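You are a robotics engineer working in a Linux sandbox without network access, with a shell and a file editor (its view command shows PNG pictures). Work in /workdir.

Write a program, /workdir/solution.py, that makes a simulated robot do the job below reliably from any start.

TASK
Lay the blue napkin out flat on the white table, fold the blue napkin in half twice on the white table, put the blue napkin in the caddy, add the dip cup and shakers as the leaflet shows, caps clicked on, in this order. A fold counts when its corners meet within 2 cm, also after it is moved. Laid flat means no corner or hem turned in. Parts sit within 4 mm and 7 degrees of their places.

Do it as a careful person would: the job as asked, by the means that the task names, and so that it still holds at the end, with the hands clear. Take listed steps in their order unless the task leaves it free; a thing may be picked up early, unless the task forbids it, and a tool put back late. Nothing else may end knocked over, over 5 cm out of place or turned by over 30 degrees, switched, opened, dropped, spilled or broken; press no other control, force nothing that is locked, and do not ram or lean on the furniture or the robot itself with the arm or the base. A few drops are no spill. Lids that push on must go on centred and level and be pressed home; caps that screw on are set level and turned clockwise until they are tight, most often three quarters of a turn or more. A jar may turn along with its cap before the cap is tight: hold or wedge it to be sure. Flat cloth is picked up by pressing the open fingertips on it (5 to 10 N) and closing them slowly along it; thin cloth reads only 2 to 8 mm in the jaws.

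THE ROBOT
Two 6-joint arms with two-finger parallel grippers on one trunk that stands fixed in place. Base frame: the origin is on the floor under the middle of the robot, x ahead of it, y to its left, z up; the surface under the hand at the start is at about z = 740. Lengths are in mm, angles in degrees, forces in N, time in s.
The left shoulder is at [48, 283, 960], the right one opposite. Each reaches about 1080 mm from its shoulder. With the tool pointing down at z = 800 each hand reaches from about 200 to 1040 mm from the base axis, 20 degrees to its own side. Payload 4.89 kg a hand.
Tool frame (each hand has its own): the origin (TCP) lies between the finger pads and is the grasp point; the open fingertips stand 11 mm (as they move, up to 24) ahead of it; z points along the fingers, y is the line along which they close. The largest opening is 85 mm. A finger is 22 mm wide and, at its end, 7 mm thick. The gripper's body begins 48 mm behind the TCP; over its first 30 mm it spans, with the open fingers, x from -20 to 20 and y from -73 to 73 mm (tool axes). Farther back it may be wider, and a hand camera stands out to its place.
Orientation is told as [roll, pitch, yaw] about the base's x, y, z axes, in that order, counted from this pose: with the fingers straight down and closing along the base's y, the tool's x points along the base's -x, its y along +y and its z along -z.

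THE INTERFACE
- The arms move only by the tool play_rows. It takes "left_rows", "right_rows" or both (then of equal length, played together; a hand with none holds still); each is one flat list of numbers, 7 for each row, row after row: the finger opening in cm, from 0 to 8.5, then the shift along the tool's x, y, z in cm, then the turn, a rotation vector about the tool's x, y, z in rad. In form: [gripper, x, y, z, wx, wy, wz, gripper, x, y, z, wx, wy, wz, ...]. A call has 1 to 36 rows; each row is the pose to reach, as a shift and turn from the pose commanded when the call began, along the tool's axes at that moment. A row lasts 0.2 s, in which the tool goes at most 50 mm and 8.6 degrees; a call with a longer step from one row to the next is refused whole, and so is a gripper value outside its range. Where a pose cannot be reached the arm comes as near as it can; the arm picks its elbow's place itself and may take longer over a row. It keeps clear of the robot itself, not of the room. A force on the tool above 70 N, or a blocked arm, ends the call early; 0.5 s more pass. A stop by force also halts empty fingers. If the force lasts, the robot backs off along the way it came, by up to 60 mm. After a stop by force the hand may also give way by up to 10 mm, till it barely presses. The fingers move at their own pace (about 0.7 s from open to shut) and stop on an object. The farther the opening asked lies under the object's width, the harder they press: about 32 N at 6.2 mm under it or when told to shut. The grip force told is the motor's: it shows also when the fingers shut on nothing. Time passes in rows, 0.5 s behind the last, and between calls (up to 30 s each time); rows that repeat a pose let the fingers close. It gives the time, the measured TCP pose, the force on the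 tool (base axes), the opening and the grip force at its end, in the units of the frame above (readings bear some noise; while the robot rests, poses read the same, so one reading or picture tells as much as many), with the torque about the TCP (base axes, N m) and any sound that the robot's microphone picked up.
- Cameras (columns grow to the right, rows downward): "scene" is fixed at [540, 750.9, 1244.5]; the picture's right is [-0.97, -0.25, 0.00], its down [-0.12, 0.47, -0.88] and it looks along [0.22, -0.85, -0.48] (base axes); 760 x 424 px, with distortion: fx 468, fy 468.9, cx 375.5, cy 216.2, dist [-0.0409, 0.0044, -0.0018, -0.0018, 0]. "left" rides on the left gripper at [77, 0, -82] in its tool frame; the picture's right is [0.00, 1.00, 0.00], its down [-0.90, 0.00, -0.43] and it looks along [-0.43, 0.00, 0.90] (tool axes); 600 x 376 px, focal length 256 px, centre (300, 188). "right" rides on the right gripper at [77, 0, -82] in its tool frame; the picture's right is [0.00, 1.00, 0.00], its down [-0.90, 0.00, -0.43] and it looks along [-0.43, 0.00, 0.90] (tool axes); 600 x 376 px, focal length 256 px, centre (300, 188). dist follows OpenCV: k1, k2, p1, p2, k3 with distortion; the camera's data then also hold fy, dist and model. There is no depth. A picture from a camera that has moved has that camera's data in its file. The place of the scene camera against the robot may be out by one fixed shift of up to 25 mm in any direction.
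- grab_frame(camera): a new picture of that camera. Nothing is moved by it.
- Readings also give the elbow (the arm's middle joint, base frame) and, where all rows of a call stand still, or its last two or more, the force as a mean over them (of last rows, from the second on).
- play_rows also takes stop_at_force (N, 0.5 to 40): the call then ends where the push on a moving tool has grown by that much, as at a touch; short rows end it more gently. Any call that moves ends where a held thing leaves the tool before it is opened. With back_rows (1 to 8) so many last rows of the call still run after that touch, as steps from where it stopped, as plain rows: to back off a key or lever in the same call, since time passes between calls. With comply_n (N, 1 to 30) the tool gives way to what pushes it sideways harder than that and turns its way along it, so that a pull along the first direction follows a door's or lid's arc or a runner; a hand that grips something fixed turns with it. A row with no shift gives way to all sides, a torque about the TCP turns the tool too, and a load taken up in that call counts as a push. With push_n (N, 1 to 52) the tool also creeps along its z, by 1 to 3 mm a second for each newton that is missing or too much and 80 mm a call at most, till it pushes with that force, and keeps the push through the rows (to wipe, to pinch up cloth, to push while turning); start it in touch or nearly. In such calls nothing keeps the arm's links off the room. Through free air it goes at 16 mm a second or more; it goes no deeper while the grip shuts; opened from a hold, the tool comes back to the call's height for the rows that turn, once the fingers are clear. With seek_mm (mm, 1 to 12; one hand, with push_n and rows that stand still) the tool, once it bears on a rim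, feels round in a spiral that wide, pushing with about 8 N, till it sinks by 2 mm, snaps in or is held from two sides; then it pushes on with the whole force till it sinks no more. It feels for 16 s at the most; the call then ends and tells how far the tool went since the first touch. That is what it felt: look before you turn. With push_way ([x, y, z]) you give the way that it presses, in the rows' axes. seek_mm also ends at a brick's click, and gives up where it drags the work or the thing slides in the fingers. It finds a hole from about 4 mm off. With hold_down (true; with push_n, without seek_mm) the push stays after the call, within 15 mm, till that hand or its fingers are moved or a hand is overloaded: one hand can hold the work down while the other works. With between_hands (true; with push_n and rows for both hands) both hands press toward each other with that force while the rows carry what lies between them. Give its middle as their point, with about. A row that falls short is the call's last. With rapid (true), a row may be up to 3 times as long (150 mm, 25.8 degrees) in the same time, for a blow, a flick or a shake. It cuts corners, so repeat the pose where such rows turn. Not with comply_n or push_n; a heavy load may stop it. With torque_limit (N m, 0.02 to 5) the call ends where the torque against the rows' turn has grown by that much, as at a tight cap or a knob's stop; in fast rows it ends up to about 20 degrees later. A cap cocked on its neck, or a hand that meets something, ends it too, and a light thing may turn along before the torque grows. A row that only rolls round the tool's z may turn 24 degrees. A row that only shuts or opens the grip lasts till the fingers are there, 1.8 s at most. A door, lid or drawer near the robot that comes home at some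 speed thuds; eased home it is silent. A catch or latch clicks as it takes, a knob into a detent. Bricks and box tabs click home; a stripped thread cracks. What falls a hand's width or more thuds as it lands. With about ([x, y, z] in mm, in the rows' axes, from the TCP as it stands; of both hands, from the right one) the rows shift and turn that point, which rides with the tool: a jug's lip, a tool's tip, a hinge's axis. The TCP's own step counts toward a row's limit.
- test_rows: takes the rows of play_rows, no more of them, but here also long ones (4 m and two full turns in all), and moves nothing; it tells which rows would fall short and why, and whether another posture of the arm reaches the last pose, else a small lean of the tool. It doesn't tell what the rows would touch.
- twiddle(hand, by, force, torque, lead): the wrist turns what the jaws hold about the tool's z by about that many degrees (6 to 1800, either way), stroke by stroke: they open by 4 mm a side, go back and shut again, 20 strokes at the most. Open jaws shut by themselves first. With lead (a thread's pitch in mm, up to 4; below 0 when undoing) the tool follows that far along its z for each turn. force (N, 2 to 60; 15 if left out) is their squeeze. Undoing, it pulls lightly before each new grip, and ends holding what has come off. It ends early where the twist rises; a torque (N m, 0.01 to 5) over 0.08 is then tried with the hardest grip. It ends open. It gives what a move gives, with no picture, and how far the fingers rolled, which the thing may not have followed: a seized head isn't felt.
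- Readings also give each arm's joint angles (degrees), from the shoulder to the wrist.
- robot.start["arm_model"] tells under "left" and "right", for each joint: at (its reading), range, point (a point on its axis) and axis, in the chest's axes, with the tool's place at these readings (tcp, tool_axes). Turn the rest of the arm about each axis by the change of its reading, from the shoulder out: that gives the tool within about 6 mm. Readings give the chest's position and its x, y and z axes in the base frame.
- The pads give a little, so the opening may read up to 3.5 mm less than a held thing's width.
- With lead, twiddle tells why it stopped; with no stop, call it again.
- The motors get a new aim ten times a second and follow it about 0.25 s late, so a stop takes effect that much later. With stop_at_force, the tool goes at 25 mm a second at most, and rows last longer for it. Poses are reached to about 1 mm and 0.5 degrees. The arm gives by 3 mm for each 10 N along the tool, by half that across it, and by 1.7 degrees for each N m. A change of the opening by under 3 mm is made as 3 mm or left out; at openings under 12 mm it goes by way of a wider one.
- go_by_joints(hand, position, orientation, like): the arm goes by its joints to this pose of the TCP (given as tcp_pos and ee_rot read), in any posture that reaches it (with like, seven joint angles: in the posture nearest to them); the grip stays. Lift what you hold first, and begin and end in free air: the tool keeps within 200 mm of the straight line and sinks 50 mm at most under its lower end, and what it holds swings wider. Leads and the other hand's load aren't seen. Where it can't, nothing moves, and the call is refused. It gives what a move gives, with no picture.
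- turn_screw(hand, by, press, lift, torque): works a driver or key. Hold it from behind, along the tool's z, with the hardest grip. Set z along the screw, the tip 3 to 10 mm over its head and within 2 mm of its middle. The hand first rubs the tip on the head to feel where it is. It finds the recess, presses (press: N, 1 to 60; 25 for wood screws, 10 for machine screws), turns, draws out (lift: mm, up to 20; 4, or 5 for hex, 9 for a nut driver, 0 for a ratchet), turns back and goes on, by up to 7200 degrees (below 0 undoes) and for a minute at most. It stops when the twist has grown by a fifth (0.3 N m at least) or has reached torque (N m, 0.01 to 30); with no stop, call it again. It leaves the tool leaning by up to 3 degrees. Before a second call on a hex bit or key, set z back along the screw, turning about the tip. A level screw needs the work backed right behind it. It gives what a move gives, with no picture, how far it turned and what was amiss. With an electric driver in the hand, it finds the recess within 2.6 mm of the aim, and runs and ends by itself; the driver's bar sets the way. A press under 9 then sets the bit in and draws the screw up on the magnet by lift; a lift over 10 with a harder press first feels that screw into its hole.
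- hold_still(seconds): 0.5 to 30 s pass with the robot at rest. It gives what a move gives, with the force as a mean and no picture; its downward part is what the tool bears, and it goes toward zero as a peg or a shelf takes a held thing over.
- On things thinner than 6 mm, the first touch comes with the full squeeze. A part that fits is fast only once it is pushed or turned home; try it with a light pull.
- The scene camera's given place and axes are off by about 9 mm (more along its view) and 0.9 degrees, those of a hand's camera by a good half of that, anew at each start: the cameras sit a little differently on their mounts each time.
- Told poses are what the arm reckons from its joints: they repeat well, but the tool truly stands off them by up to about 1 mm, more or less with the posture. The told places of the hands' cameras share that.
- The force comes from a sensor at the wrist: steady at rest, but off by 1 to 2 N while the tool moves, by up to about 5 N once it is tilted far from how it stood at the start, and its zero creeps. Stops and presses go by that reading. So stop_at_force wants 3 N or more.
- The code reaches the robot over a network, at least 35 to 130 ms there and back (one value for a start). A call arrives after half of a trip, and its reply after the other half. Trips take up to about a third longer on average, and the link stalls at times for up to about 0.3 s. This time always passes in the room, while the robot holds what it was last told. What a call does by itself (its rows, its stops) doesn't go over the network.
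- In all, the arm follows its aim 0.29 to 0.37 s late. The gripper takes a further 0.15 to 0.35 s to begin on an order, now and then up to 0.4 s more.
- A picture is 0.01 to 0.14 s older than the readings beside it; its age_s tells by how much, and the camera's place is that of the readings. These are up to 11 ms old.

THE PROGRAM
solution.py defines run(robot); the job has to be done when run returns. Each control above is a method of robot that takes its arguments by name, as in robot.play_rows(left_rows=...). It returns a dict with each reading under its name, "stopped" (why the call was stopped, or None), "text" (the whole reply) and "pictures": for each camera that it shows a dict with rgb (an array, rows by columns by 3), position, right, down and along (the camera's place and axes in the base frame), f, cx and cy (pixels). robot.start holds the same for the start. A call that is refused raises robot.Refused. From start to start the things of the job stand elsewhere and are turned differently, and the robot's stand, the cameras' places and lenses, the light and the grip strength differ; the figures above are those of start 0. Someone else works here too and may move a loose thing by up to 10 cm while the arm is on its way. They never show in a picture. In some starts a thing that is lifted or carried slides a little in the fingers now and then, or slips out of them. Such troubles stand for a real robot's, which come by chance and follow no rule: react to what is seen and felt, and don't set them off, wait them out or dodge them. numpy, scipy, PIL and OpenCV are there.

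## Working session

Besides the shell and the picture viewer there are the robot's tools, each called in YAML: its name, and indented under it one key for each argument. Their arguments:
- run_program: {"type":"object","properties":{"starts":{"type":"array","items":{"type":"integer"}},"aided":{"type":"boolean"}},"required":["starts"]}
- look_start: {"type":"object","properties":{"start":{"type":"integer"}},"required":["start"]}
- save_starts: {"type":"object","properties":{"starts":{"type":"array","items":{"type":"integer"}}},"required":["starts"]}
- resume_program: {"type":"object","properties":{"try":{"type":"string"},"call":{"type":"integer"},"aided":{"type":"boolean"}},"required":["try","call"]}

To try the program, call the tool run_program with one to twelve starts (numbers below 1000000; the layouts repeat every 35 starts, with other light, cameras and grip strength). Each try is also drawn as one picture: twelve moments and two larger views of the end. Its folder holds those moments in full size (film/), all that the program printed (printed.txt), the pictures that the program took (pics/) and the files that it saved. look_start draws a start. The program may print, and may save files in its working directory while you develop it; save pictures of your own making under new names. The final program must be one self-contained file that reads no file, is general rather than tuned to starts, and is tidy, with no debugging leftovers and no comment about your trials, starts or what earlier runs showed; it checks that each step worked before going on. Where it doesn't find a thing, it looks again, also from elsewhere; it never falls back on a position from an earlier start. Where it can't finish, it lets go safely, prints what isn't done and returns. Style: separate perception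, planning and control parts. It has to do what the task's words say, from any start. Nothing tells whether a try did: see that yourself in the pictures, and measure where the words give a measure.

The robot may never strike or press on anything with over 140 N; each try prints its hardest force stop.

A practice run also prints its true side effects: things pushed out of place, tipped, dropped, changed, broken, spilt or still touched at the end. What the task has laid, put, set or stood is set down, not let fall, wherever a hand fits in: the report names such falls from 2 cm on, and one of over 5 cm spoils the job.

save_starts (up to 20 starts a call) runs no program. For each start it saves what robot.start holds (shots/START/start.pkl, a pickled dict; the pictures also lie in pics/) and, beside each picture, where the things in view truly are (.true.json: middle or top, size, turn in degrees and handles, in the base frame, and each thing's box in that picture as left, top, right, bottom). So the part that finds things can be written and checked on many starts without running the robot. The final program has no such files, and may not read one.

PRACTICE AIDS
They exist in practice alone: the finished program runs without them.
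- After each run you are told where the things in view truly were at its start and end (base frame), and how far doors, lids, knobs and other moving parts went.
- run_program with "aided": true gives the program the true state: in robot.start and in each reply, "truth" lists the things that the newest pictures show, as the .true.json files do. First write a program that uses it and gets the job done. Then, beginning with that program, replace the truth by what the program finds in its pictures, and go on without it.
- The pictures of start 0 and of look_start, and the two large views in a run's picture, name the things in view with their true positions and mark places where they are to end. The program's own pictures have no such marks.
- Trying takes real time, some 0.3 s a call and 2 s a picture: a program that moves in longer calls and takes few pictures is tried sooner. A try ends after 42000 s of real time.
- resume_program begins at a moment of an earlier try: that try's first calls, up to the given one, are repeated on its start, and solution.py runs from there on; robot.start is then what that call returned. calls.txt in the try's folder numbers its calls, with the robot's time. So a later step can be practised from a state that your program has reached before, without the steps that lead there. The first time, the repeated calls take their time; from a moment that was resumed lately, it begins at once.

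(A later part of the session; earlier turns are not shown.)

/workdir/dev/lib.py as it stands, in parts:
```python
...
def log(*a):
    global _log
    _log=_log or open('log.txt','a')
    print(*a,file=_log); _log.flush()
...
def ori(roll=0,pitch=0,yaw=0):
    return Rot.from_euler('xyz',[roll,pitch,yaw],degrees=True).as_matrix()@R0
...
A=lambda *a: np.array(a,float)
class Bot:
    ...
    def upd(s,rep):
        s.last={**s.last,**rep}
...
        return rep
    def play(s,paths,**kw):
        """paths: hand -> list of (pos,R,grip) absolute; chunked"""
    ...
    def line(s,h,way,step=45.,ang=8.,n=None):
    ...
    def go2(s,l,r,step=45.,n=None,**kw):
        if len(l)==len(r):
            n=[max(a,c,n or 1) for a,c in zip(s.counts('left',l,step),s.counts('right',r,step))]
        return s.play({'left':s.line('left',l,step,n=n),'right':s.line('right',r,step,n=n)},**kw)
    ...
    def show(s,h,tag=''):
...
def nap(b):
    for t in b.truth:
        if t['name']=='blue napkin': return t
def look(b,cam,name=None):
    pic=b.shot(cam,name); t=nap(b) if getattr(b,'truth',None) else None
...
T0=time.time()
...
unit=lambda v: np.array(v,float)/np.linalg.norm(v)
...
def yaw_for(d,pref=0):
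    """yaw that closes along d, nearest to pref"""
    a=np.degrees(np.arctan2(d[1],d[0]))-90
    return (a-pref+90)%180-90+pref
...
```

View /workdir/dev/a.jpg

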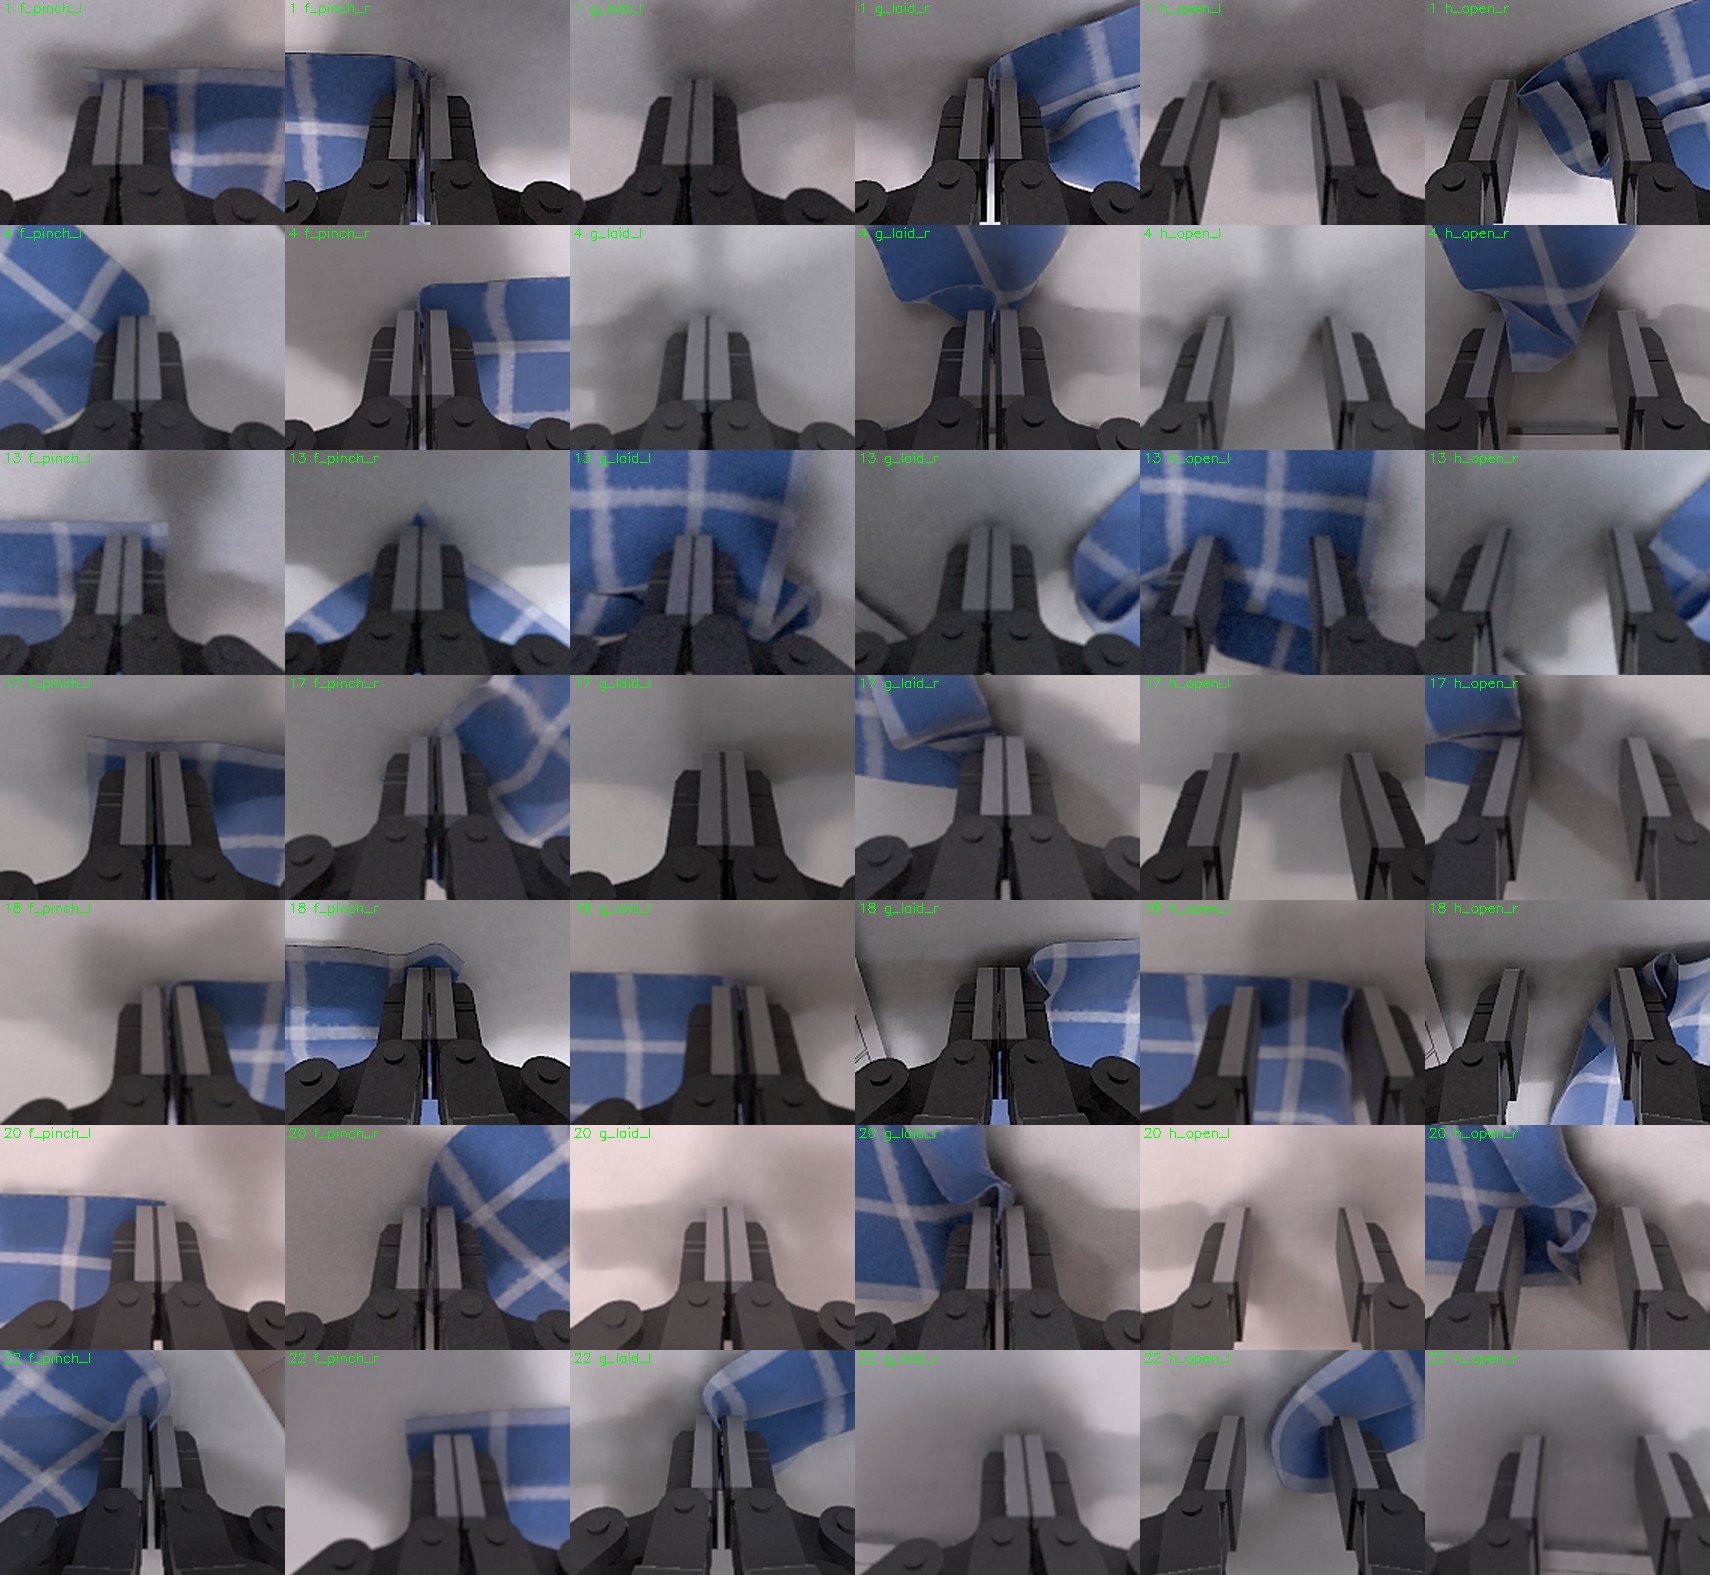

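```bash
cd /workdir; ls; ls dev runs | head -120; cat dev/lib.py
```

```text
__pycache__
dev
pics
runs
shots
solution.py
start0
dev:
a.jpg
b.jpg
e1.py
e2.py
e3.py
e4.py
e5.py
e6.py
e7.py
leaf.py
leaf2.py
lib.py
mont.py
sheet.py
sheet_left_0.jpg
sheet_left_1.jpg
sheet_left_2.jpg
sheet_right_0.jpg
sheet_right_1.jpg
sheet_right_2.jpg
sheet_scene_0.jpg
sheet_scene_1.jpg
sheet_scene_2.jpg
t.py
top.py

runs:
002_start1
004_start0
005_start0
006_start10
006_start16
006_start18
006_start22
007_start1
007_start13
007_start14
007_start19
007_start2
007_start24
007_start3
007_start4
007_start5
007_start7
007_start8
007_start9
008_start1
008_start10
008_start13
008_start3
008_start4
008_start8
009_start1
009_start10
009_start13
009_start3
009_start4
009_start8
010_start1
010_start13
010_start17
010_start18
010_start20
010_start22
010_start25
010_start4
import numpy as np, cv2, time, pickle, json
from scipy.spatial.transform import Rotation as Rot
_log=None
def log(*a):
    global _log
    _log=_log or open('log.txt','a')
    print(*a,file=_log); _log.flush()
R0=np.diag([-1.,1.,-1.])
def ori(roll=0,pitch=0,yaw=0):
    return Rot.from_euler('xyz',[roll,pitch,yaw],degrees=True).as_matrix()@R0
def rpy(R): return Rot.from_matrix(R@R0.T).as_euler('xyz',degrees=True)
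A=lambda *a: np.array(a,float)
class Bot:
    def __init__(s,robot):
        s.r=robot; s.last=robot.start; s.n=0
        s.grip={h:min(85.,robot.start[h+'_grip_width']) if robot.start[h+'_finger_force']<5 else 0. for h in('left','right')}
    def pos(s,h): return np.array(s.last[h+'_tcp_pos'],float)
    def rot(s,h): return ori(*s.last[h+'_ee_rot'])
    def force(s,h): return np.array(s.last[h+'_wrist_force'],float)
    def width(s,h): return s.last[h+'_grip_width']
    def upd(s,rep):
        s.last={**s.last,**rep}
        for k in rep['text'].split('\n'):
            if not k.startswith(('left_','right_','chest','clock','left joints','right joints','truth')): log('   note:',k[:260])
        return rep
    def play(s,paths,**kw):
        """paths: hand -> list of (pos,R,grip) absolute; chunked"""
        n=max(len(p) for p in paths.values())
        paths={h:p+[p[-1]]*(n-len(p)) for h,p in paths.items()}
        ref={h:(s.pos(h),s.rot(h)) for h in paths}
        for i in range(0,n,36):
            a={}
            for h,p in paths.items():
                p0,Rr=ref[h]; rows=[]
                for q,R,g in p[i:i+36]:
                    rows+=[float(np.clip(g,0,85))/10,*(Rr.T@(q-p0)/10),*Rot.from_matrix(Rr.T@R).as_rotvec()]
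                    s.grip[h]=g
                ref[h]=(q,R)
                a[h+'_rows']=[float(x) for x in rows]
            rep=s.upd(s.r.play_rows(**a,**kw))
            if rep['stopped']:
                break
        return rep
    def line(s,h,way,step=45.,ang=8.,n=None):
        p,R,g=s.pos(h),s.rot(h),s.grip[h]; out=[]
        for j,w in enumerate(way):
            q=p if w[0] is None else np.array(w[0],float); Q=R if len(w)<2 or w[1] is None else w[1]; G=g if len(w)<3 or w[2] is None else w[2]
            rv=Rot.from_matrix(R.T@Q).as_rotvec()
            k=int(max((n[j] if isinstance(n,list) else n) or 1,np.ceil(np.linalg.norm(q-p)/step),np.ceil(np.degrees(np.linalg.norm(rv))/ang)))
            for i in range(1,k+1):
                t=i/k; out.append((p+(q-p)*t,R@Rot.from_rotvec(rv*t).as_matrix(),g+(G-g)*t))
            p,R,g=q,Q,G
        return out
    def go(s,h,*way,step=45.,n=None,**kw):
        return s.play({h:s.line(h,way,step,n=n)},**kw)
    def go2(s,l,r,step=45.,n=None,**kw):
        if len(l)==len(r):
            n=[max(a,c,n or 1) for a,c in zip(s.counts('left',l,step),s.counts('right',r,step))]
        return s.play({'left':s.line('left',l,step,n=n),'right':s.line('right',r,step,n=n)},**kw)
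    def counts(s,h,way,step):
        return np.diff([0]+[len(s.line(h,way[:i+1],step)) for i in range(len(way))])
    def shot(s,cam,name=None):
        rep=s.r.grab_frame(camera=cam); pic=rep['pictures'][cam]
        s.n+=1; name=name or f's{s.n:03d}_{cam}'
        cv2.imwrite(name+'.png',pic['rgb'][:,:,::-1]); pickle.dump({**pic,'truth':rep.get('truth')},open(name+'.pkl','wb'))
        if rep.get('truth') is not None: s.truth=rep['truth']
        return pic
    def show(s,h,tag=''):
        L=s.last; log(tag,h,'t',L['clock'],'p',L[h+'_tcp_pos'],'r',L[h+'_ee_rot'],'F',L[h+'_wrist_force'],'w',L[h+'_grip_width'],'gf',L[h+'_finger_force'])
def nap(b):
    for t in b.truth:
        if t['name']=='blue napkin': return t
def look(b,cam,name=None):
    pic=b.shot(cam,name); t=nap(b) if getattr(b,'truth',None) else None
    log(name,'clock',b.last['clock'],'real %.0f'%(time.time()-T0),t and {k:t[k] for k in('own_corners','lies_open','top_z')}); return pic
T0=time.time()

def pinch(b,T,w=30,F=7,z0=790,seq=None,above=60):
    """T: hand -> (xy,R)"""
    b.play({h:b.line(h,[((*xy,z0+above),R,w),((*xy,z0),R,w)]) for h,(xy,R) in T.items()})
    for h,(xy,R) in T.items():
        b.go(h,((*xy,750),R),stop_at_force=4); b.show(h,'touch')
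    seq=seq or [w,w,w*.75,w*.5,0,0]
    rows=[]
    for g in seq: rows+=[g/10,0,0,0,0,0,0]
    b.upd(b.r.play_rows(**{h+'_rows':rows for h in T},push_n=F))
    for h in T: b.grip[h]=0; b.show(h,'pinched')
def cam_pose(xyz,pitch=25.5,yaw=0):
    R=ori(0,pitch,yaw); return np.array(xyz,float)-R@A(77,0,-82),R
def proj(pic,P):
    P=np.asarray(P,float)-pic['position']; x=P@pic['right'];y=P@pic['down'];z=P@pic['along']
    x=x/z;y=y/z
    if 'dist' in pic:
        k1,k2,p1,p2,k3=pic['dist'];r=x*x+y*y;d=1+k1*r+k2*r*r
        x,y=x*d+2*p1*x*y+p2*(r+2*x*x),y*d+p1*(r+2*y*y)+2*p2*x*y
    return np.stack([pic['cx']+pic['f']*x,pic['cy']+pic.get('fy',pic['f'])*y],-1)
def stretch(h,p,R):
    """distance shoulder -> wrist1 in the arm's plane (max 815)"""
    sg=1 if h=='left' else -1
    z=R[:,2]; W=np.array(p,float)-242*z-A(60,420*sg,960)
    d=np.hypot(W[0],W[1]); th=np.arctan2(W[1],W[0])+sg*np.arcsin(127/d)
    rad=A(np.cos(th),np.sin(th),0); n=A(-np.sin(th),np.cos(th),0)
    a=np.cross(z,n); a/=np.linalg.norm(a)
    C=W-100*a
    return np.hypot(C@rad,C[2])
def lean(h,p,deg,yaw=0):
    """tool tilted so that it points away from its shoulder"""
    sg=1 if h=='left' else -1
    th=np.arctan2(p[1]-420*sg,p[0]-60); n=A(-np.sin(th),np.cos(th),0)
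    return Rot.from_rotvec(-n*np.radians(deg)).as_matrix()@ori(0,0,yaw)
def thing(b,name,key='centre'):
    return [t for t in b.truth if t['name']==name and key in t]
unit=lambda v: np.array(v,float)/np.linalg.norm(v)
def park_aided(b):
    ty=thing(b,'white table','top')[0]['top'][1]
    P=[dict(t) for t in b.truth if t['name'] in('salt shaker','shaker cap','pepper shaker','dip cup')]
    m=np.array(nap(b)['centre'][:2])
    for t in sorted(P,key=lambda t:t['centre'][1]):
        c=np.array(t['centre'][:2])
        if c[1]>ty+320: continue
        O=[np.array(o['centre'][:2]) for o in P if o is not t]
        best=None
        for x in range(550,900,10):
            for y in np.arange(ty+370,ty+585,10):
                q=A(x,y); s=min([np.linalg.norm(q-o) for o in O]+[np.linalg.norm(q-m)-90,105])-0.01*np.linalg.norm(q-c)
                if best is None or s>best[0]: best=(s,q)
        q=best[1]
        def yaw_at(c):
            return max(range(-90,91,10),key=lambda a:min([np.linalg.norm(c+s*45*A(-np.sin(np.radians(a)),np.cos(np.radians(a)))-o) for o in O for s in(-1,1)]+[60])-abs(a)*.01)
        R=ori(0,0,yaw_at(c)); z=max(766,t['foot_top_z'][1]-22); R2=ori(0,0,yaw_at(q))
        b.go('left',((*c,900),R,62),((*c,z),R,62),(None,None,36),(None,None,36),(None,None,36))
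        b.go('left',((*c,z+85),),((*q,z+85),R2),((*q,z+10),),((*q,z),),(None,None,None),(None,None,60),(None,None,60),((*q,880),))
        t['centre']=[*q,0]
    return ty
GX=(960,440); 
def topview(pic,ty,z=742):
    X,Y=np.meshgrid(np.arange(1060,440,-1.),np.arange(ty+450,ty-260,-1.),indexing='ij')
    q=proj(pic,np.stack([X,Y,X*0+z],-1)).astype(np.float32)
    return cv2.remap(pic['rgb'],q[...,0],q[...,1],cv2.INTER_CUBIC)
def outline(pic,ty,z=742):
    im=cv2.GaussianBlur(topview(pic,ty,z).astype(np.float32),(0,0),1)
    k=(im[...,2]-im[...,0])/(im.sum(2)+30)
    m=(k>0.13).astype(np.uint8)
    m=cv2.morphologyEx(m,cv2.MORPH_CLOSE,cv2.getStructuringElement(cv2.MORPH_ELLIPSE,(11,11)))
    m=cv2.morphologyEx(m,cv2.MORPH_OPEN,np.ones((3,3)))
    c=max(cv2.findContours(m,cv2.RETR_EXTERNAL,cv2.CHAIN_APPROX_NONE)[0],key=cv2.contourArea)[:,0]
    return np.stack([1060.-c[:,1],ty+450.-c[:,0]],1)
def inward(C,p,r=30):
    n=C[np.linalg.norm(C-p,axis=1)<r]; return unit(n.mean(0)-p)
def yaw_for(d,pref=0):
    """yaw that closes along d, nearest to pref"""
    a=np.degrees(np.arctan2(d[1],d[0]))-90
    return (a-pref+90)%180-90+pref
def pinch(b,T,w=30,F=7,z0=778,seq=None,above=70):
    """T: hand -> (xy,R)"""
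    b.play({h:b.line(h,[((*xy,z0+above),R,w),((*xy,z0),R,w)]) for h,(xy,R) in T.items()})
    seq=seq or [w,w*.6,0,0]
    rows=[]
    for g in seq: rows+=[g/10,0,0,0,0,0,0]
    for h,(xy,R) in T.items():
        b.go(h,((*xy,755),R),stop_at_force=5); b.show(h,'touch')
    b.upd(b.r.play_rows(**{h+'_rows':rows for h in T},push_n=F))
    for h in T: b.grip[h]=0; b.show(h,'pinched')

def pinch(b,T,w=30,F=6,z0=774,above=70,nclose=5):
    W=w if isinstance(w,dict) else {h:w for h in T}
    b.play({h:b.line(h,[((*xy,z0+above),R,W[h]),((*xy,z0+10),R),((*xy,z0),R)]) for h,(xy,R) in T.items()})
    f0={h:b.force(h)[2] for h in T}
    b.play({h:b.line(h,[((*xy,758),R)]) for h,(xy,R) in T.items()},stop_at_force=4)
    P={}
    for h,(xy,R) in T.items():
        w=W[h]
        b.show(h,'touch'); f=b.force(h)[2]-f0[h]; z=b.pos(h)[2]
        if f<1: z=min(z,765)
        z-=(F-f)*0.3
        P[h]=b.line(h,[((*xy,z),R,w),((*xy,z),R,w)])+[(A(*xy,z+1.5*i/nclose),R,w*(1-i/nclose)) for i in range(1,nclose+1)]+[(A(*xy,z+1.5),R,0)]*2
    b.play(P)
    for h in T: b.show(h,'pinched')
def safe(f):
    def run(robot):
        try: f(robot)
        except Exception:
            import traceback; log(traceback.format_exc()); print('EXC')
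    return run
```

```bash
cd /workdir; cat dev/e7.py; cat dev/top.py dev/mont.py
```

```text
def stretch_lay(b,ty,tag,yl=0,yr=0,xe=835):
    yc=ty+75
    pl,pr=b.pos('left'),b.pos('right'); d=min(np.linalg.norm(pl-pr),400)
    b.go2([(pl+A(0,0,120),),((520,yc+d/2,1090),ori(0,0,yl))],[(pr+A(0,0,120),),((520,yc-d/2,1090),ori(0,0,yr))])
    b.show('left'); b.show('right')
    b.go2([((520,yc+220,1090),)],[((520,yc-220,1090),)],stop_at_force=3)
    b.show('left','stretched'); b.show('right','stretched')
    look(b,'scene',tag+'_hang')
    d=np.linalg.norm(b.pos('left')-b.pos('right'))-4; log('span',d)
    way=[(440,1070),(440,900),(500,810),(600,790),(xe,775)]
    b.go2([((x,yc+d/2,z),) for x,z in way],[((x,yc-d/2,z),) for x,z in way],step=35)
    look(b,'scene',tag+'_laid')
def letgo(b,ty):
    pl,pr=b.pos('left'),b.pos('right')
    b.go2([(None,None,30),(None,None,30),(pl+A(0,0,80),),(*cam_pose((690,ty+50,1100),18),85)],[(None,None,30),(None,None,30),(pr+A(0,0,80),),((600,ty-350,950),ori(),85)])
@safe
def run(robot):
    b=Bot(robot); b.truth=robot.start['truth']
    b.go2([cam_pose((640,250,1180),12)],[((560,-400,1000),ori())]); look(b,'left','a0')
    ty=park_aided(b); m=np.array(nap(b)['centre'])
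    b.go('left',(*cam_pose((720,m[1],1050),8),85)); C=outline(look(b,'left','a1'),ty,750)
    p=C[np.argmin(C[:,0]+0.7*C[:,1])]; d=inward(C,p)
    pinch(b,{'left':(p+d*12,ori(0,0,yaw_for(d)))},z0=785)
    q=(660,ty-150,1205); R=lean('left',q,30)
    b.go('left',((*m[:2],950),),((720,ty+150,1205),R),(q,R),((660,ty+50,990),),((660,ty+210,820),ori()),((660,ty+290,785),))
    P=b.pos('left')[:2]
    b.go('right',(*cam_pose((640,ty-20,1080),16),85))
    C=outline(look(b,'right','c_kite'),ty)
    a=C[np.argmax(np.linalg.norm(C-P,axis=1))]
    u=unit(P-a); n=A(-u[1],u[0]); r=np.linalg.norm(C-P,axis=1)
    e=C[np.argmax(np.abs((C-a)@n)-1000*(r<240))]; de=inward(C,e)
    log('A',a,'E',e)
    pinch(b,{'right':(e+de*12,ori(0,0,yaw_for(de,0)))})
    stretch_lay(b,ty,'d'); letgo(b,ty)
    C=outline(look(b,'left','e_tri'),ty)
    key=int(round(robot.start['left_tcp_pos'][0]))
    round3(b,ty,VAR[key])
def variant(v,c,u,n,h):
    """c corner, u along held hem (inward), n into the cloth"""
    pref=-90 if h=='left' else 90
    dg=unit(u+n)
    if v==1: return c+6*n+14*u,yaw_for(n,pref),24
    if v==2: return c+12*n+14*u,yaw_for(n,pref),36
    if v==3: return c+12*dg,yaw_for(dg,0),30
    if v==4: return c+6*u+12*n,yaw_for(u,0),24
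    if v==5: return c+20*u+12*n,yaw_for(u,0),20
    if v==6: return c+15*dg,yaw_for(u-n,0),30
    if v==7: return c+20*n+14*u,yaw_for(n,pref),20
    if v==8: return c+20*dg,yaw_for(dg,0),46
def round3(b,ty,V):
    K=np.array(nap(b)['own_corners']); i=np.argsort(K[:,0])[:2]; log('near',i)
    l,r=sorted(K[i,:2],key=lambda p:-p[1]); u=unit(l-r); n=A(u[1],-u[0]); ang=np.degrees(np.arctan2(n[1],n[0]))
    vl=variant(V[0],l,-u,n,'left'); vr=variant(V[1],r,u,n,'right'); log('variants',V,vl,vr)
    pinch(b,{'left':(vl[0],ori(0,0,vl[1])),'right':(vr[0],ori(0,0,vr[1]))},w={'left':vl[2],'right':vr[2]})
    look(b,'left','f_pinch_l'); look(b,'right','f_pinch_r')
    pl,pr=b.pos('left'),b.pos('right'); d=np.linalg.norm(pl-pr)-3; yc=ty+40
    way=[(520,1110),(440,1070),(440,900),(500,810),(600,790),(840,775),(855,769)]
    Rl,Rr=ori(0,0,vl[1]-ang),ori(0,0,vr[1]-ang)
    b.go2([(pl+A(30,0,150),)]+[((x,yc+d/2,z),Rl) for x,z in way],[(pr+A(30,0,150),)]+[((x,yc-d/2,z),Rr) for x,z in way],step=40)
    look(b,'left','g_laid_l'); look(b,'right','g_laid_r')
    pl,pr=b.pos('left'),b.pos('right')
    b.go2([(None,None,30),(None,None,30),(None,None,30)],[(None,None,30),(None,None,30),(None,None,30)])
    look(b,'left','h_open_l'); look(b,'right','h_open_r')
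    b.go2([(pl+A(0,0,70),),(pl+A(-20,0,100),ori(),85)],[(pr+A(0,0,70),),(pr+A(-20,0,100),ori(),85)])
    look(b,'left','i_up_l'); look(b,'right','i_up_r')
    b.go2([(*cam_pose((690,ty+50,1100),18),85)],[((600,ty-350,950),ori(),85)])
    look(b,'left','j_flat')
VAR={706: (1, 2), 530: (3, 4), 600: (5, 6), 655: (7, 8), 622: (2, 1), 594: (4, 3), 576: (8, 5), 662: (6, 7)}
# usage: top.py out cols span scale pkl...   rectified top views centred on the napkin with true corners
import sys
exec(open('/workdir/dev/lib.py').read())
out,cols,span,sc=sys.argv[1],int(sys.argv[2]),float(sys.argv[3]),float(sys.argv[4]); ims=[]
for f in sys.argv[5:]:
    pic=pickle.load(open(f,'rb')); t=[t for t in pic['truth'] if t['name']=='blue napkin'][0]; c=t['centre']
    n=int(span*sc); g=(n/2-np.arange(n))/sc
    X,Y=np.meshgrid(c[0]+g,c[1]+g,indexing='ij')
    q=proj(pic,np.stack([X,Y,X*0+742],-1)).astype(np.float32)
    im=cv2.remap(pic['rgb'][:,:,::-1],q[...,0],q[...,1],cv2.INTER_CUBIC)
    for i,k in enumerate(t['own_corners']):
        k=np.array(k);o=pic['position'];k2=o+(k-o)*(742-o[2])/(k[2]-o[2])
        p=(int(n/2-(k2[1]-c[1])*sc),int(n/2-(k2[0]-c[0])*sc)); cv2.circle(im,p,4,(0,0,255),1); cv2.putText(im,str(i),(p[0]+5,p[1]),0,0.45,(0,0,255),1)
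    cv2.putText(im,'/'.join(f.split('/')[-2:])[:-4]+' %.2f'%t['lies_open'],(4,14),0,0.45,(0,120,0),1); ims.append(im)
while len(ims)%cols: ims.append(ims[0]*0)
cv2.imwrite(out,np.vstack([np.hstack(ims[i:i+cols]) for i in range(0,len(ims),cols)]),[1,90])
import sys,cv2,numpy as np
# usage: mont.py out cols scale files...
out,cols,sc=sys.argv[1],int(sys.argv[2]),float(sys.argv[3])
ims=[]
for f in sys.argv[4:]:
    im=cv2.imread(f)
    if im is None: continue
    im=cv2.resize(im,None,fx=sc,fy=sc,interpolation=cv2.INTER_CUBIC if sc>1 else cv2.INTER_AREA)
    cv2.putText(im,f.split('/')[-1][:-4],(4,14),0,0.45,(0,255,0),1); ims.append(im)
H=max(i.shape[0] for i in ims);W=max(i.shape[1] for i in ims)
rows=(len(ims)+cols-1)//cols
M=np.zeros((H*rows,W*cols,3),np.uint8)
for k,i in enumerate(ims): M[k//cols*H:k//cols*H+i.shape[0],k%cols*W:k%cols*W+i.shape[1]]=i
cv2.imwrite(out,M,[1,90] if out.endswith('jpg') else [])
```

View /workdir/start0/pics/000_scene.png

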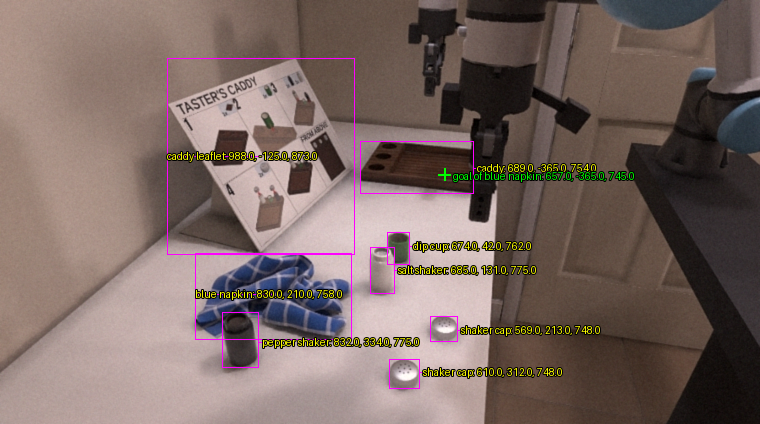

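```bash
cd /workdir; ls runs/010_start18 runs/010_start18/pics | head -60; cat runs/010_start18/log.txt | cut -c1-260 | tail -50; cat runs/010_start18/calls.txt | tail -40 | cut -c1-150
```

```text
runs/010_start18:
a0.pkl
a0.png
a1.pkl
a1.png
c_kite.pkl
c_kite.png
calls.txt
d_hang.pkl
d_hang.png
d_laid.pkl
d_laid.png
e_tri.pkl
e_tri.png
f_pinch_l.pkl
f_pinch_l.png
f_pinch_r.pkl
f_pinch_r.png
film
film.png
g_laid_l.pkl
g_laid_l.png
g_laid_r.pkl
g_laid_r.png
h_open_l.pkl
h_open_l.png
h_open_r.pkl
h_open_r.png
i_up_l.pkl
i_up_l.png
i_up_r.pkl
i_up_r.png
j_flat.pkl
j_flat.png
log.txt
pics
printed.txt
solution.py

runs/010_start18/pics:
000_left.json
000_left.png
000_right.json
000_right.png
000_scene.json
000_scene.png
002_left.json
002_left.png
008_left.json
008_left.png
016_right.json
016_right.png
025_scene.json
025_scene.png
028_scene.json
028_scene.png
030_left.json
030_left.png
036_left.json
036_left.png
a0 clock 2.6 real 4 {'own_corners': [[736.0, 257.0, 741.0], [730.0, 156.0, 755.0], [926.0, 158.0, 741.0], [888.0, 310.0, 741.0]], 'lies_open': 0.26, 'top_z': 801.0}
a1 clock 13.2 real 18 {'own_corners': [[736.0, 257.0, 741.0], [730.0, 156.0, 755.0], [926.0, 158.0, 741.0], [888.0, 310.0, 741.0]], 'lies_open': 0.26, 'top_z': 801.0}
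   note: stopped in row 1 (left hand): the force on the tool changed by as much as was asked; the commanded pose now lies on the row's line, as far along as the tool got
touch left t 17.8 p [744.3, 174.9, 765.8] r [-0.1, -0.2, -45.2] F [-0.1, 0.0, 2.0] w 29.9 gf 0.8
pinched left t 22.1 p [743.0, 174.0, 766.4] r [0.0, -0.2, -45.0] F [-0.1, -0.4, 3.1] w 2.5 gf 28.9
c_kite clock 32.9 real 175 {'own_corners': [[668.0, -33.0, 743.0], [646.0, 235.0, 778.0], [739.0, -13.0, 741.0], [594.0, -153.0, 741.0]], 'lies_open': 0.41, 'top_z': 781.0}
A [ 591. -147.] E [764. -20.]
   note: stopped in row 1 (right hand): the force on the tool changed by as much as was asked; the commanded pose now lies on the row's line, as far along as the tool got
touch right t 37.8 p [753.3, -16.2, 766.6] r [-0.2, -0.1, 73.1] F [-0.1, -0.5, 2.6] w 30.2 gf 0.9
pinched right t 41.4 p [751.9, -16.5, 766.8] r [0.2, 0.1, 72.5] F [-0.7, 0.3, 1.4] w 2.2 gf 29.2
 left t 45.6 p [519.7, 154.4, 1089.7] r [0.0, 0.0, -0.2] F [0.4, -0.3, -0.2] w 2.5 gf 29.2
 right t 45.6 p [520.1, -114.1, 1088.8] r [-0.3, -0.1, 0.4] F [-0.2, 0.6, 0.7] w 2.2 gf 29.2
   note: stopped in row 1 (left hand): the force on the tool changed by as much as was asked; the commanded pose now lies on the row's line, as far along as the tool got
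stretched left t 47.1 p [519.5, 164.7, 1089.7] r [-0.2, 0.0, -0.3] F [0.1, -2.7, -0.1] w 2.5 gf 28.6
stretched right t 47.1 p [520.1, -123.5, 1088.9] r [-0.1, -0.2, 0.4] F [0.0, 2.4, 0.6] w 2.2 gf 29.0
d_hang clock 47.1 real 314 {'own_corners': [[493.0, -92.0, 1015.0], [506.0, 164.0, 1083.0], [599.0, 125.0, 795.0], [476.0, -131.0, 849.0]], 'lies_open': 0.17, 'top_z': 1086.0}
span 284.2017349010932
d_laid clock 52.4 real 362 {'own_corners': [[776.0, -97.0, 746.0], [821.0, 164.0, 768.0], [577.0, 140.0, 741.0], [641.0, -185.0, 741.0]], 'lies_open': 0.73, 'top_z': 771.0}
e_tri clock 57.0 real 381 {'own_corners': [[769.0, -98.0, 745.0], [843.0, 179.0, 764.0], [578.0, 140.0, 741.0], [642.0, -186.0, 741.0]], 'lies_open': 0.75, 'top_z': 766.0}
near [2 3]
variants (2, 1) (array([592.4722149 , 128.57393349]), np.float64(-78.8930033226277), 36) (array([ 645.19062974, -171.10638117]), np.float64(101.10699667737231), 24)
   note: stopped in row 1 (right hand): the force on the tool changed by as much as was asked; the commanded pose now lies on the row's line, as far along as the tool got
touch left t 62.5 p [591.7, 128.9, 764.8] r [-0.2, 0.0, -79.1] F [0.3, -0.5, 0.1] w 36.4 gf 0.0
touch right t 62.5 p [646.3, -171.0, 765.4] r [-0.1, 0.3, 100.9] F [-0.4, 0.6, 1.2] w 23.8 gf 0.0
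pinched left t 71.3 p [593.0, 128.1, 765.4] r [0.3, -0.1, -78.5] F [0.1, -0.2, 0.4] w 2.2 gf 28.6
pinched right t 71.3 p [645.0, -171.6, 765.6] r [0.0, -0.2, 101.6] F [0.2, 0.4, 2.8] w 0.7 gf 28.9
f_pinch_l clock 71.3 real 452 {'own_corners': [[761.0, -101.0, 745.0], [884.0, 176.0, 754.0], [591.0, 137.0, 741.0], [635.0, -184.0, 741.0]], 'lies_open': 0.76, 'top_z': 760.0}
f_pinch_r clock 71.3 real 454 {'own_corners': [[761.0, -101.0, 745.0], [884.0, 176.0, 754.0], [591.0, 137.0, 741.0], [635.0, -184.0, 741.0]], 'lies_open': 0.76, 'top_z': 760.0}
g_laid_l clock 79.8 real 512 {'own_corners': [[530.0, -171.0, 745.0], [550.0, 157.0, 741.0], [854.0, 144.0, 744.0], [837.0, -173.0, 755.0]], 'lies_open': 0.95, 'top_z': 756.0}
g_laid_r clock 79.8 real 513 {'own_corners': [[530.0, -171.0, 745.0], [550.0, 157.0, 741.0], [854.0, 144.0, 744.0], [837.0, -173.0, 755.0]], 'lies_open': 0.95, 'top_z': 756.0}
h_open_l clock 82.0 real 526 {'own_corners': [[530.0, -171.0, 745.0], [550.0, 157.0, 741.0], [864.0, 143.0, 754.0], [822.0, -172.0, 756.0]], 'lies_open': 0.97, 'top_z': 756.0}
h_open_r clock 82.0 real 527 {'own_corners': [[530.0, -171.0, 745.0], [550.0, 157.0, 741.0], [864.0, 143.0, 754.0], [822.0, -172.0, 756.0]], 'lies_open': 0.97, 'top_z': 756.0}
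i_up_l clock 85.8 real 537 {'own_corners': [[530.0, -171.0, 745.0], [550.0, 157.0, 741.0], [864.0, 143.0, 754.0], [850.0, -181.0, 759.0]], 'lies_open': 0.98, 'top_z': 759.0}
i_up_r clock 85.8 real 537 {'own_corners': [[530.0, -171.0, 745.0], [550.0, 157.0, 741.0], [864.0, 143.0, 754.0], [850.0, -181.0, 759.0]], 'lies_open': 0.98, 'top_z': 759.0}
j_flat clock 89.2 real 541 {'own_corners': [[530.0, -171.0, 745.0], [550.0, 157.0, 741.0], [864.0, 143.0, 754.0], [850.0, -181.0, 759.0]], 'lies_open': 0.98, 'top_z': 759.0}
1 2.6 s play_rows
2 2.7 s grab_frame
3 6.7 s play_rows
4 11.0 s play_rows
5 13.2 s play_rows
6 13.3 s grab_frame
7 15.9 s play_rows
8 17.8 s play_rows
9 22.1 s play_rows
10 29.6 s play_rows
11 32.9 s play_rows
12 33.0 s grab_frame
13 36.4 s play_rows
14 37.8 s play_rows
15 41.4 s play_rows
16 45.6 s play_rows
17 47.1 s play_rows
18 47.2 s grab_frame
19 52.4 s play_rows
20 52.5 s grab_frame
21 57.0 s play_rows
22 57.1 s grab_frame
23 61.1 s play_rows
24 62.5 s play_rows
25 71.3 s play_rows
26 71.4 s grab_frame
27 71.5 s grab_frame
28 79.8 s play_rows
29 79.9 s grab_frame
30 80.0 s grab_frame
31 82.0 s play_rows
32 82.1 s grab_frame
33 82.2 s grab_frame
34 85.8 s play_rows
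35 85.8 s grab_frame
36 86.0 s grab_frame
37 89.2 s play_rows
38 89.3 s grab_frame
```

```bash
cd /workdir; R=runs/010_start18; python3 dev/mont.py dev/a.jpg 3 1 $R/f_pinch_l.png $R/g_laid_l.png $R/h_open_l.png $R/i_up_l.png $R/i_up_r.png $R/j_flat.png
```

```text
(no output)
```

View /workdir/dev/a.jpg

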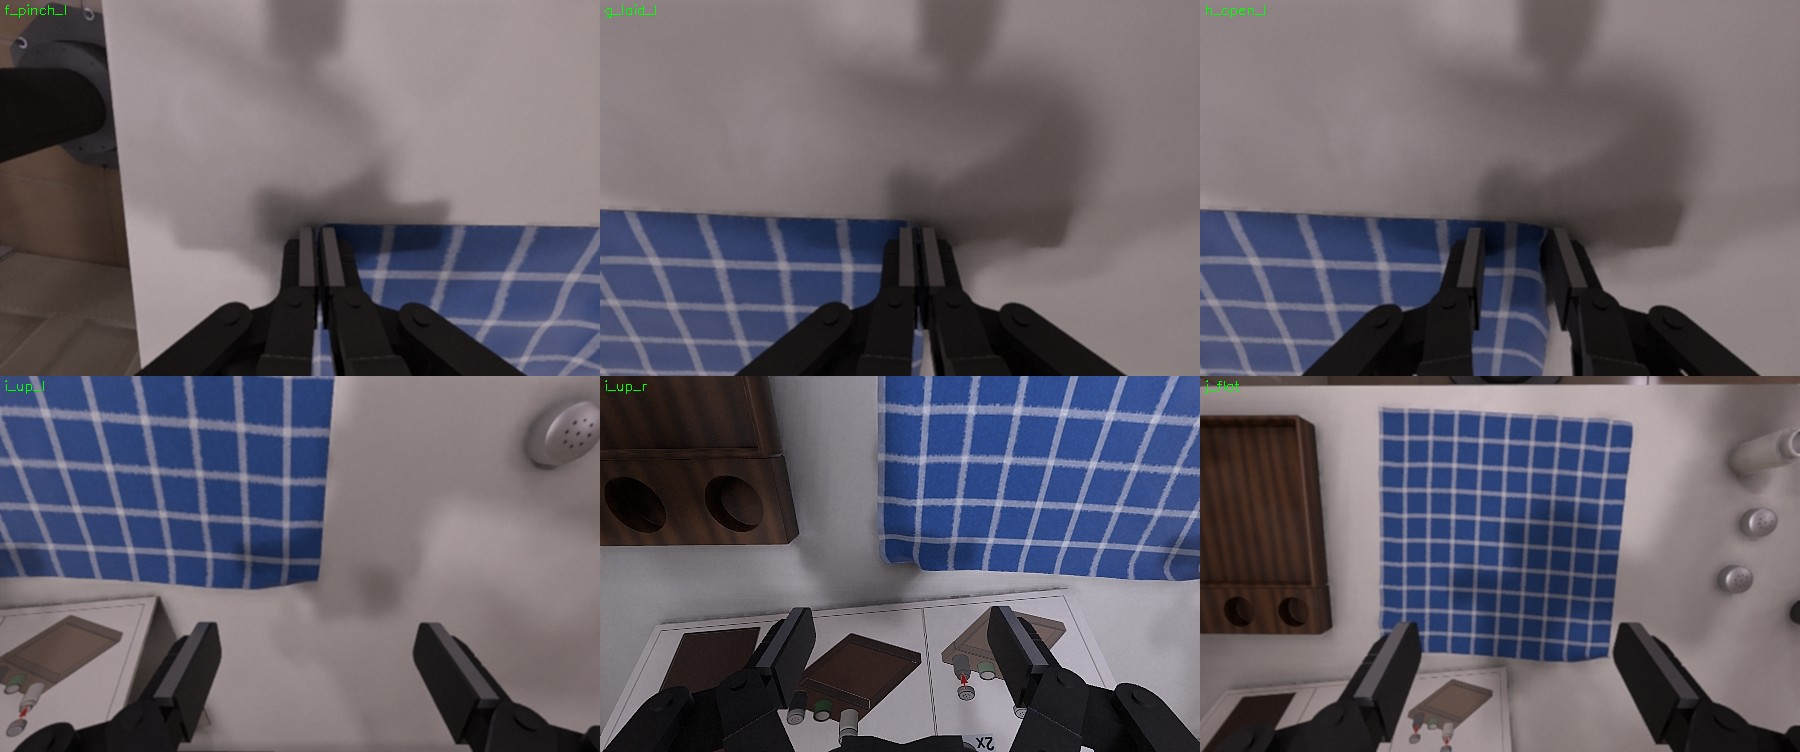

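```bash
cd /workdir; cat >> dev/lib.py <<'EOF'

def tr(b,tag):
    t=[t for t in (b.last.get('truth') or []) if t['name']=='blue napkin']
    log(tag,'t',b.last['clock'],'real %.0f'%(time.time()-T0),t and {k:t[0][k] for k in('own_corners','lies_open','top_z')})
def pinch(b,T,w=36,F=7,z0=772,above=60,nclose=3,nwait=4):
    b.play({h:b.line(h,[((*xy,z0+above),R,w),((*xy,z0+10),R),((*xy,z0),R)]) for h,(xy,R) in T.items()})
    rows=[]
    for g in [w]*nwait+[w*(1-i/nclose) for i in range(1,nclose+1)]: rows+=[g/10,0,0,0,0,0,0]
    t0=b.last['clock']
    b.upd(b.r.play_rows(**{h+'_rows':rows for h in T},push_n=F))
    for h in T: b.grip[h]=0; b.show(h,'pinched in %.1f'%(b.last['clock']-t0))
EOF
cat > dev/f1.py <<'EOF'
@safe
def run(robot):
    b=Bot(robot); 
    if 'left_tcp_pos' not in robot.start: pass
    b.truth=robot.start['truth']; tr(b,'start')
    K=np.array(nap(b)['own_corners'])[:,:2]; i=np.argsort(K[:,0])
    nl,nr=sorted(K[i[:2]],key=lambda p:-p[1]); fl,fr=sorted(K[i[2:]],key=lambda p:-p[1])
    u=unit(nl-nr); n=A(u[1],-u[0])
    Rl,Rr=ori(0,0,yaw_for(n,-90)),ori(0,0,yaw_for(n,90))
    pl,pr=nl+12*n-14*u,nr+12*n+14*u
    pinch(b,{'left':(pl,Rl),'right':(pr,Rr)}); tr(b,'pinched')
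    look(b,'left','a_l'); look(b,'right','a_r')
    ql,qr=pl+n*(333-12-30),pr+n*(333-12-30)
    def arc(p,q,R):
        return [((*(p+(q-p)*s),z),R) for s,z in [(0.03,790),(0.15,850),(0.35,895),(0.5,905),(0.65,890),(0.85,835),(0.97,790),(1,772)]]
    b.go2(arc(pl,ql,Rl),arc(pr,qr,Rr),step=30); tr(b,'over'); b.show('left'); b.show('right')
    look(b,'left','b_l'); look(b,'right','b_r'); look(b,'scene','b_s')
    b.go2([(None,None,50)]*2,[(None,None,50)]*2); tr(b,'open')
    look(b,'left','c_l'); look(b,'right','c_r')
    b.go2([((*(ql+n*20),850),Rl,85)],[((*(qr+n*20),850),Rr,85)]); tr(b,'up')
    look(b,'left','d_l'); look(b,'right','d_r'); look(b,'scene','d_s')
EOF
cat dev/lib.py dev/f1.py > solution.py
```

```text
(no output)
```

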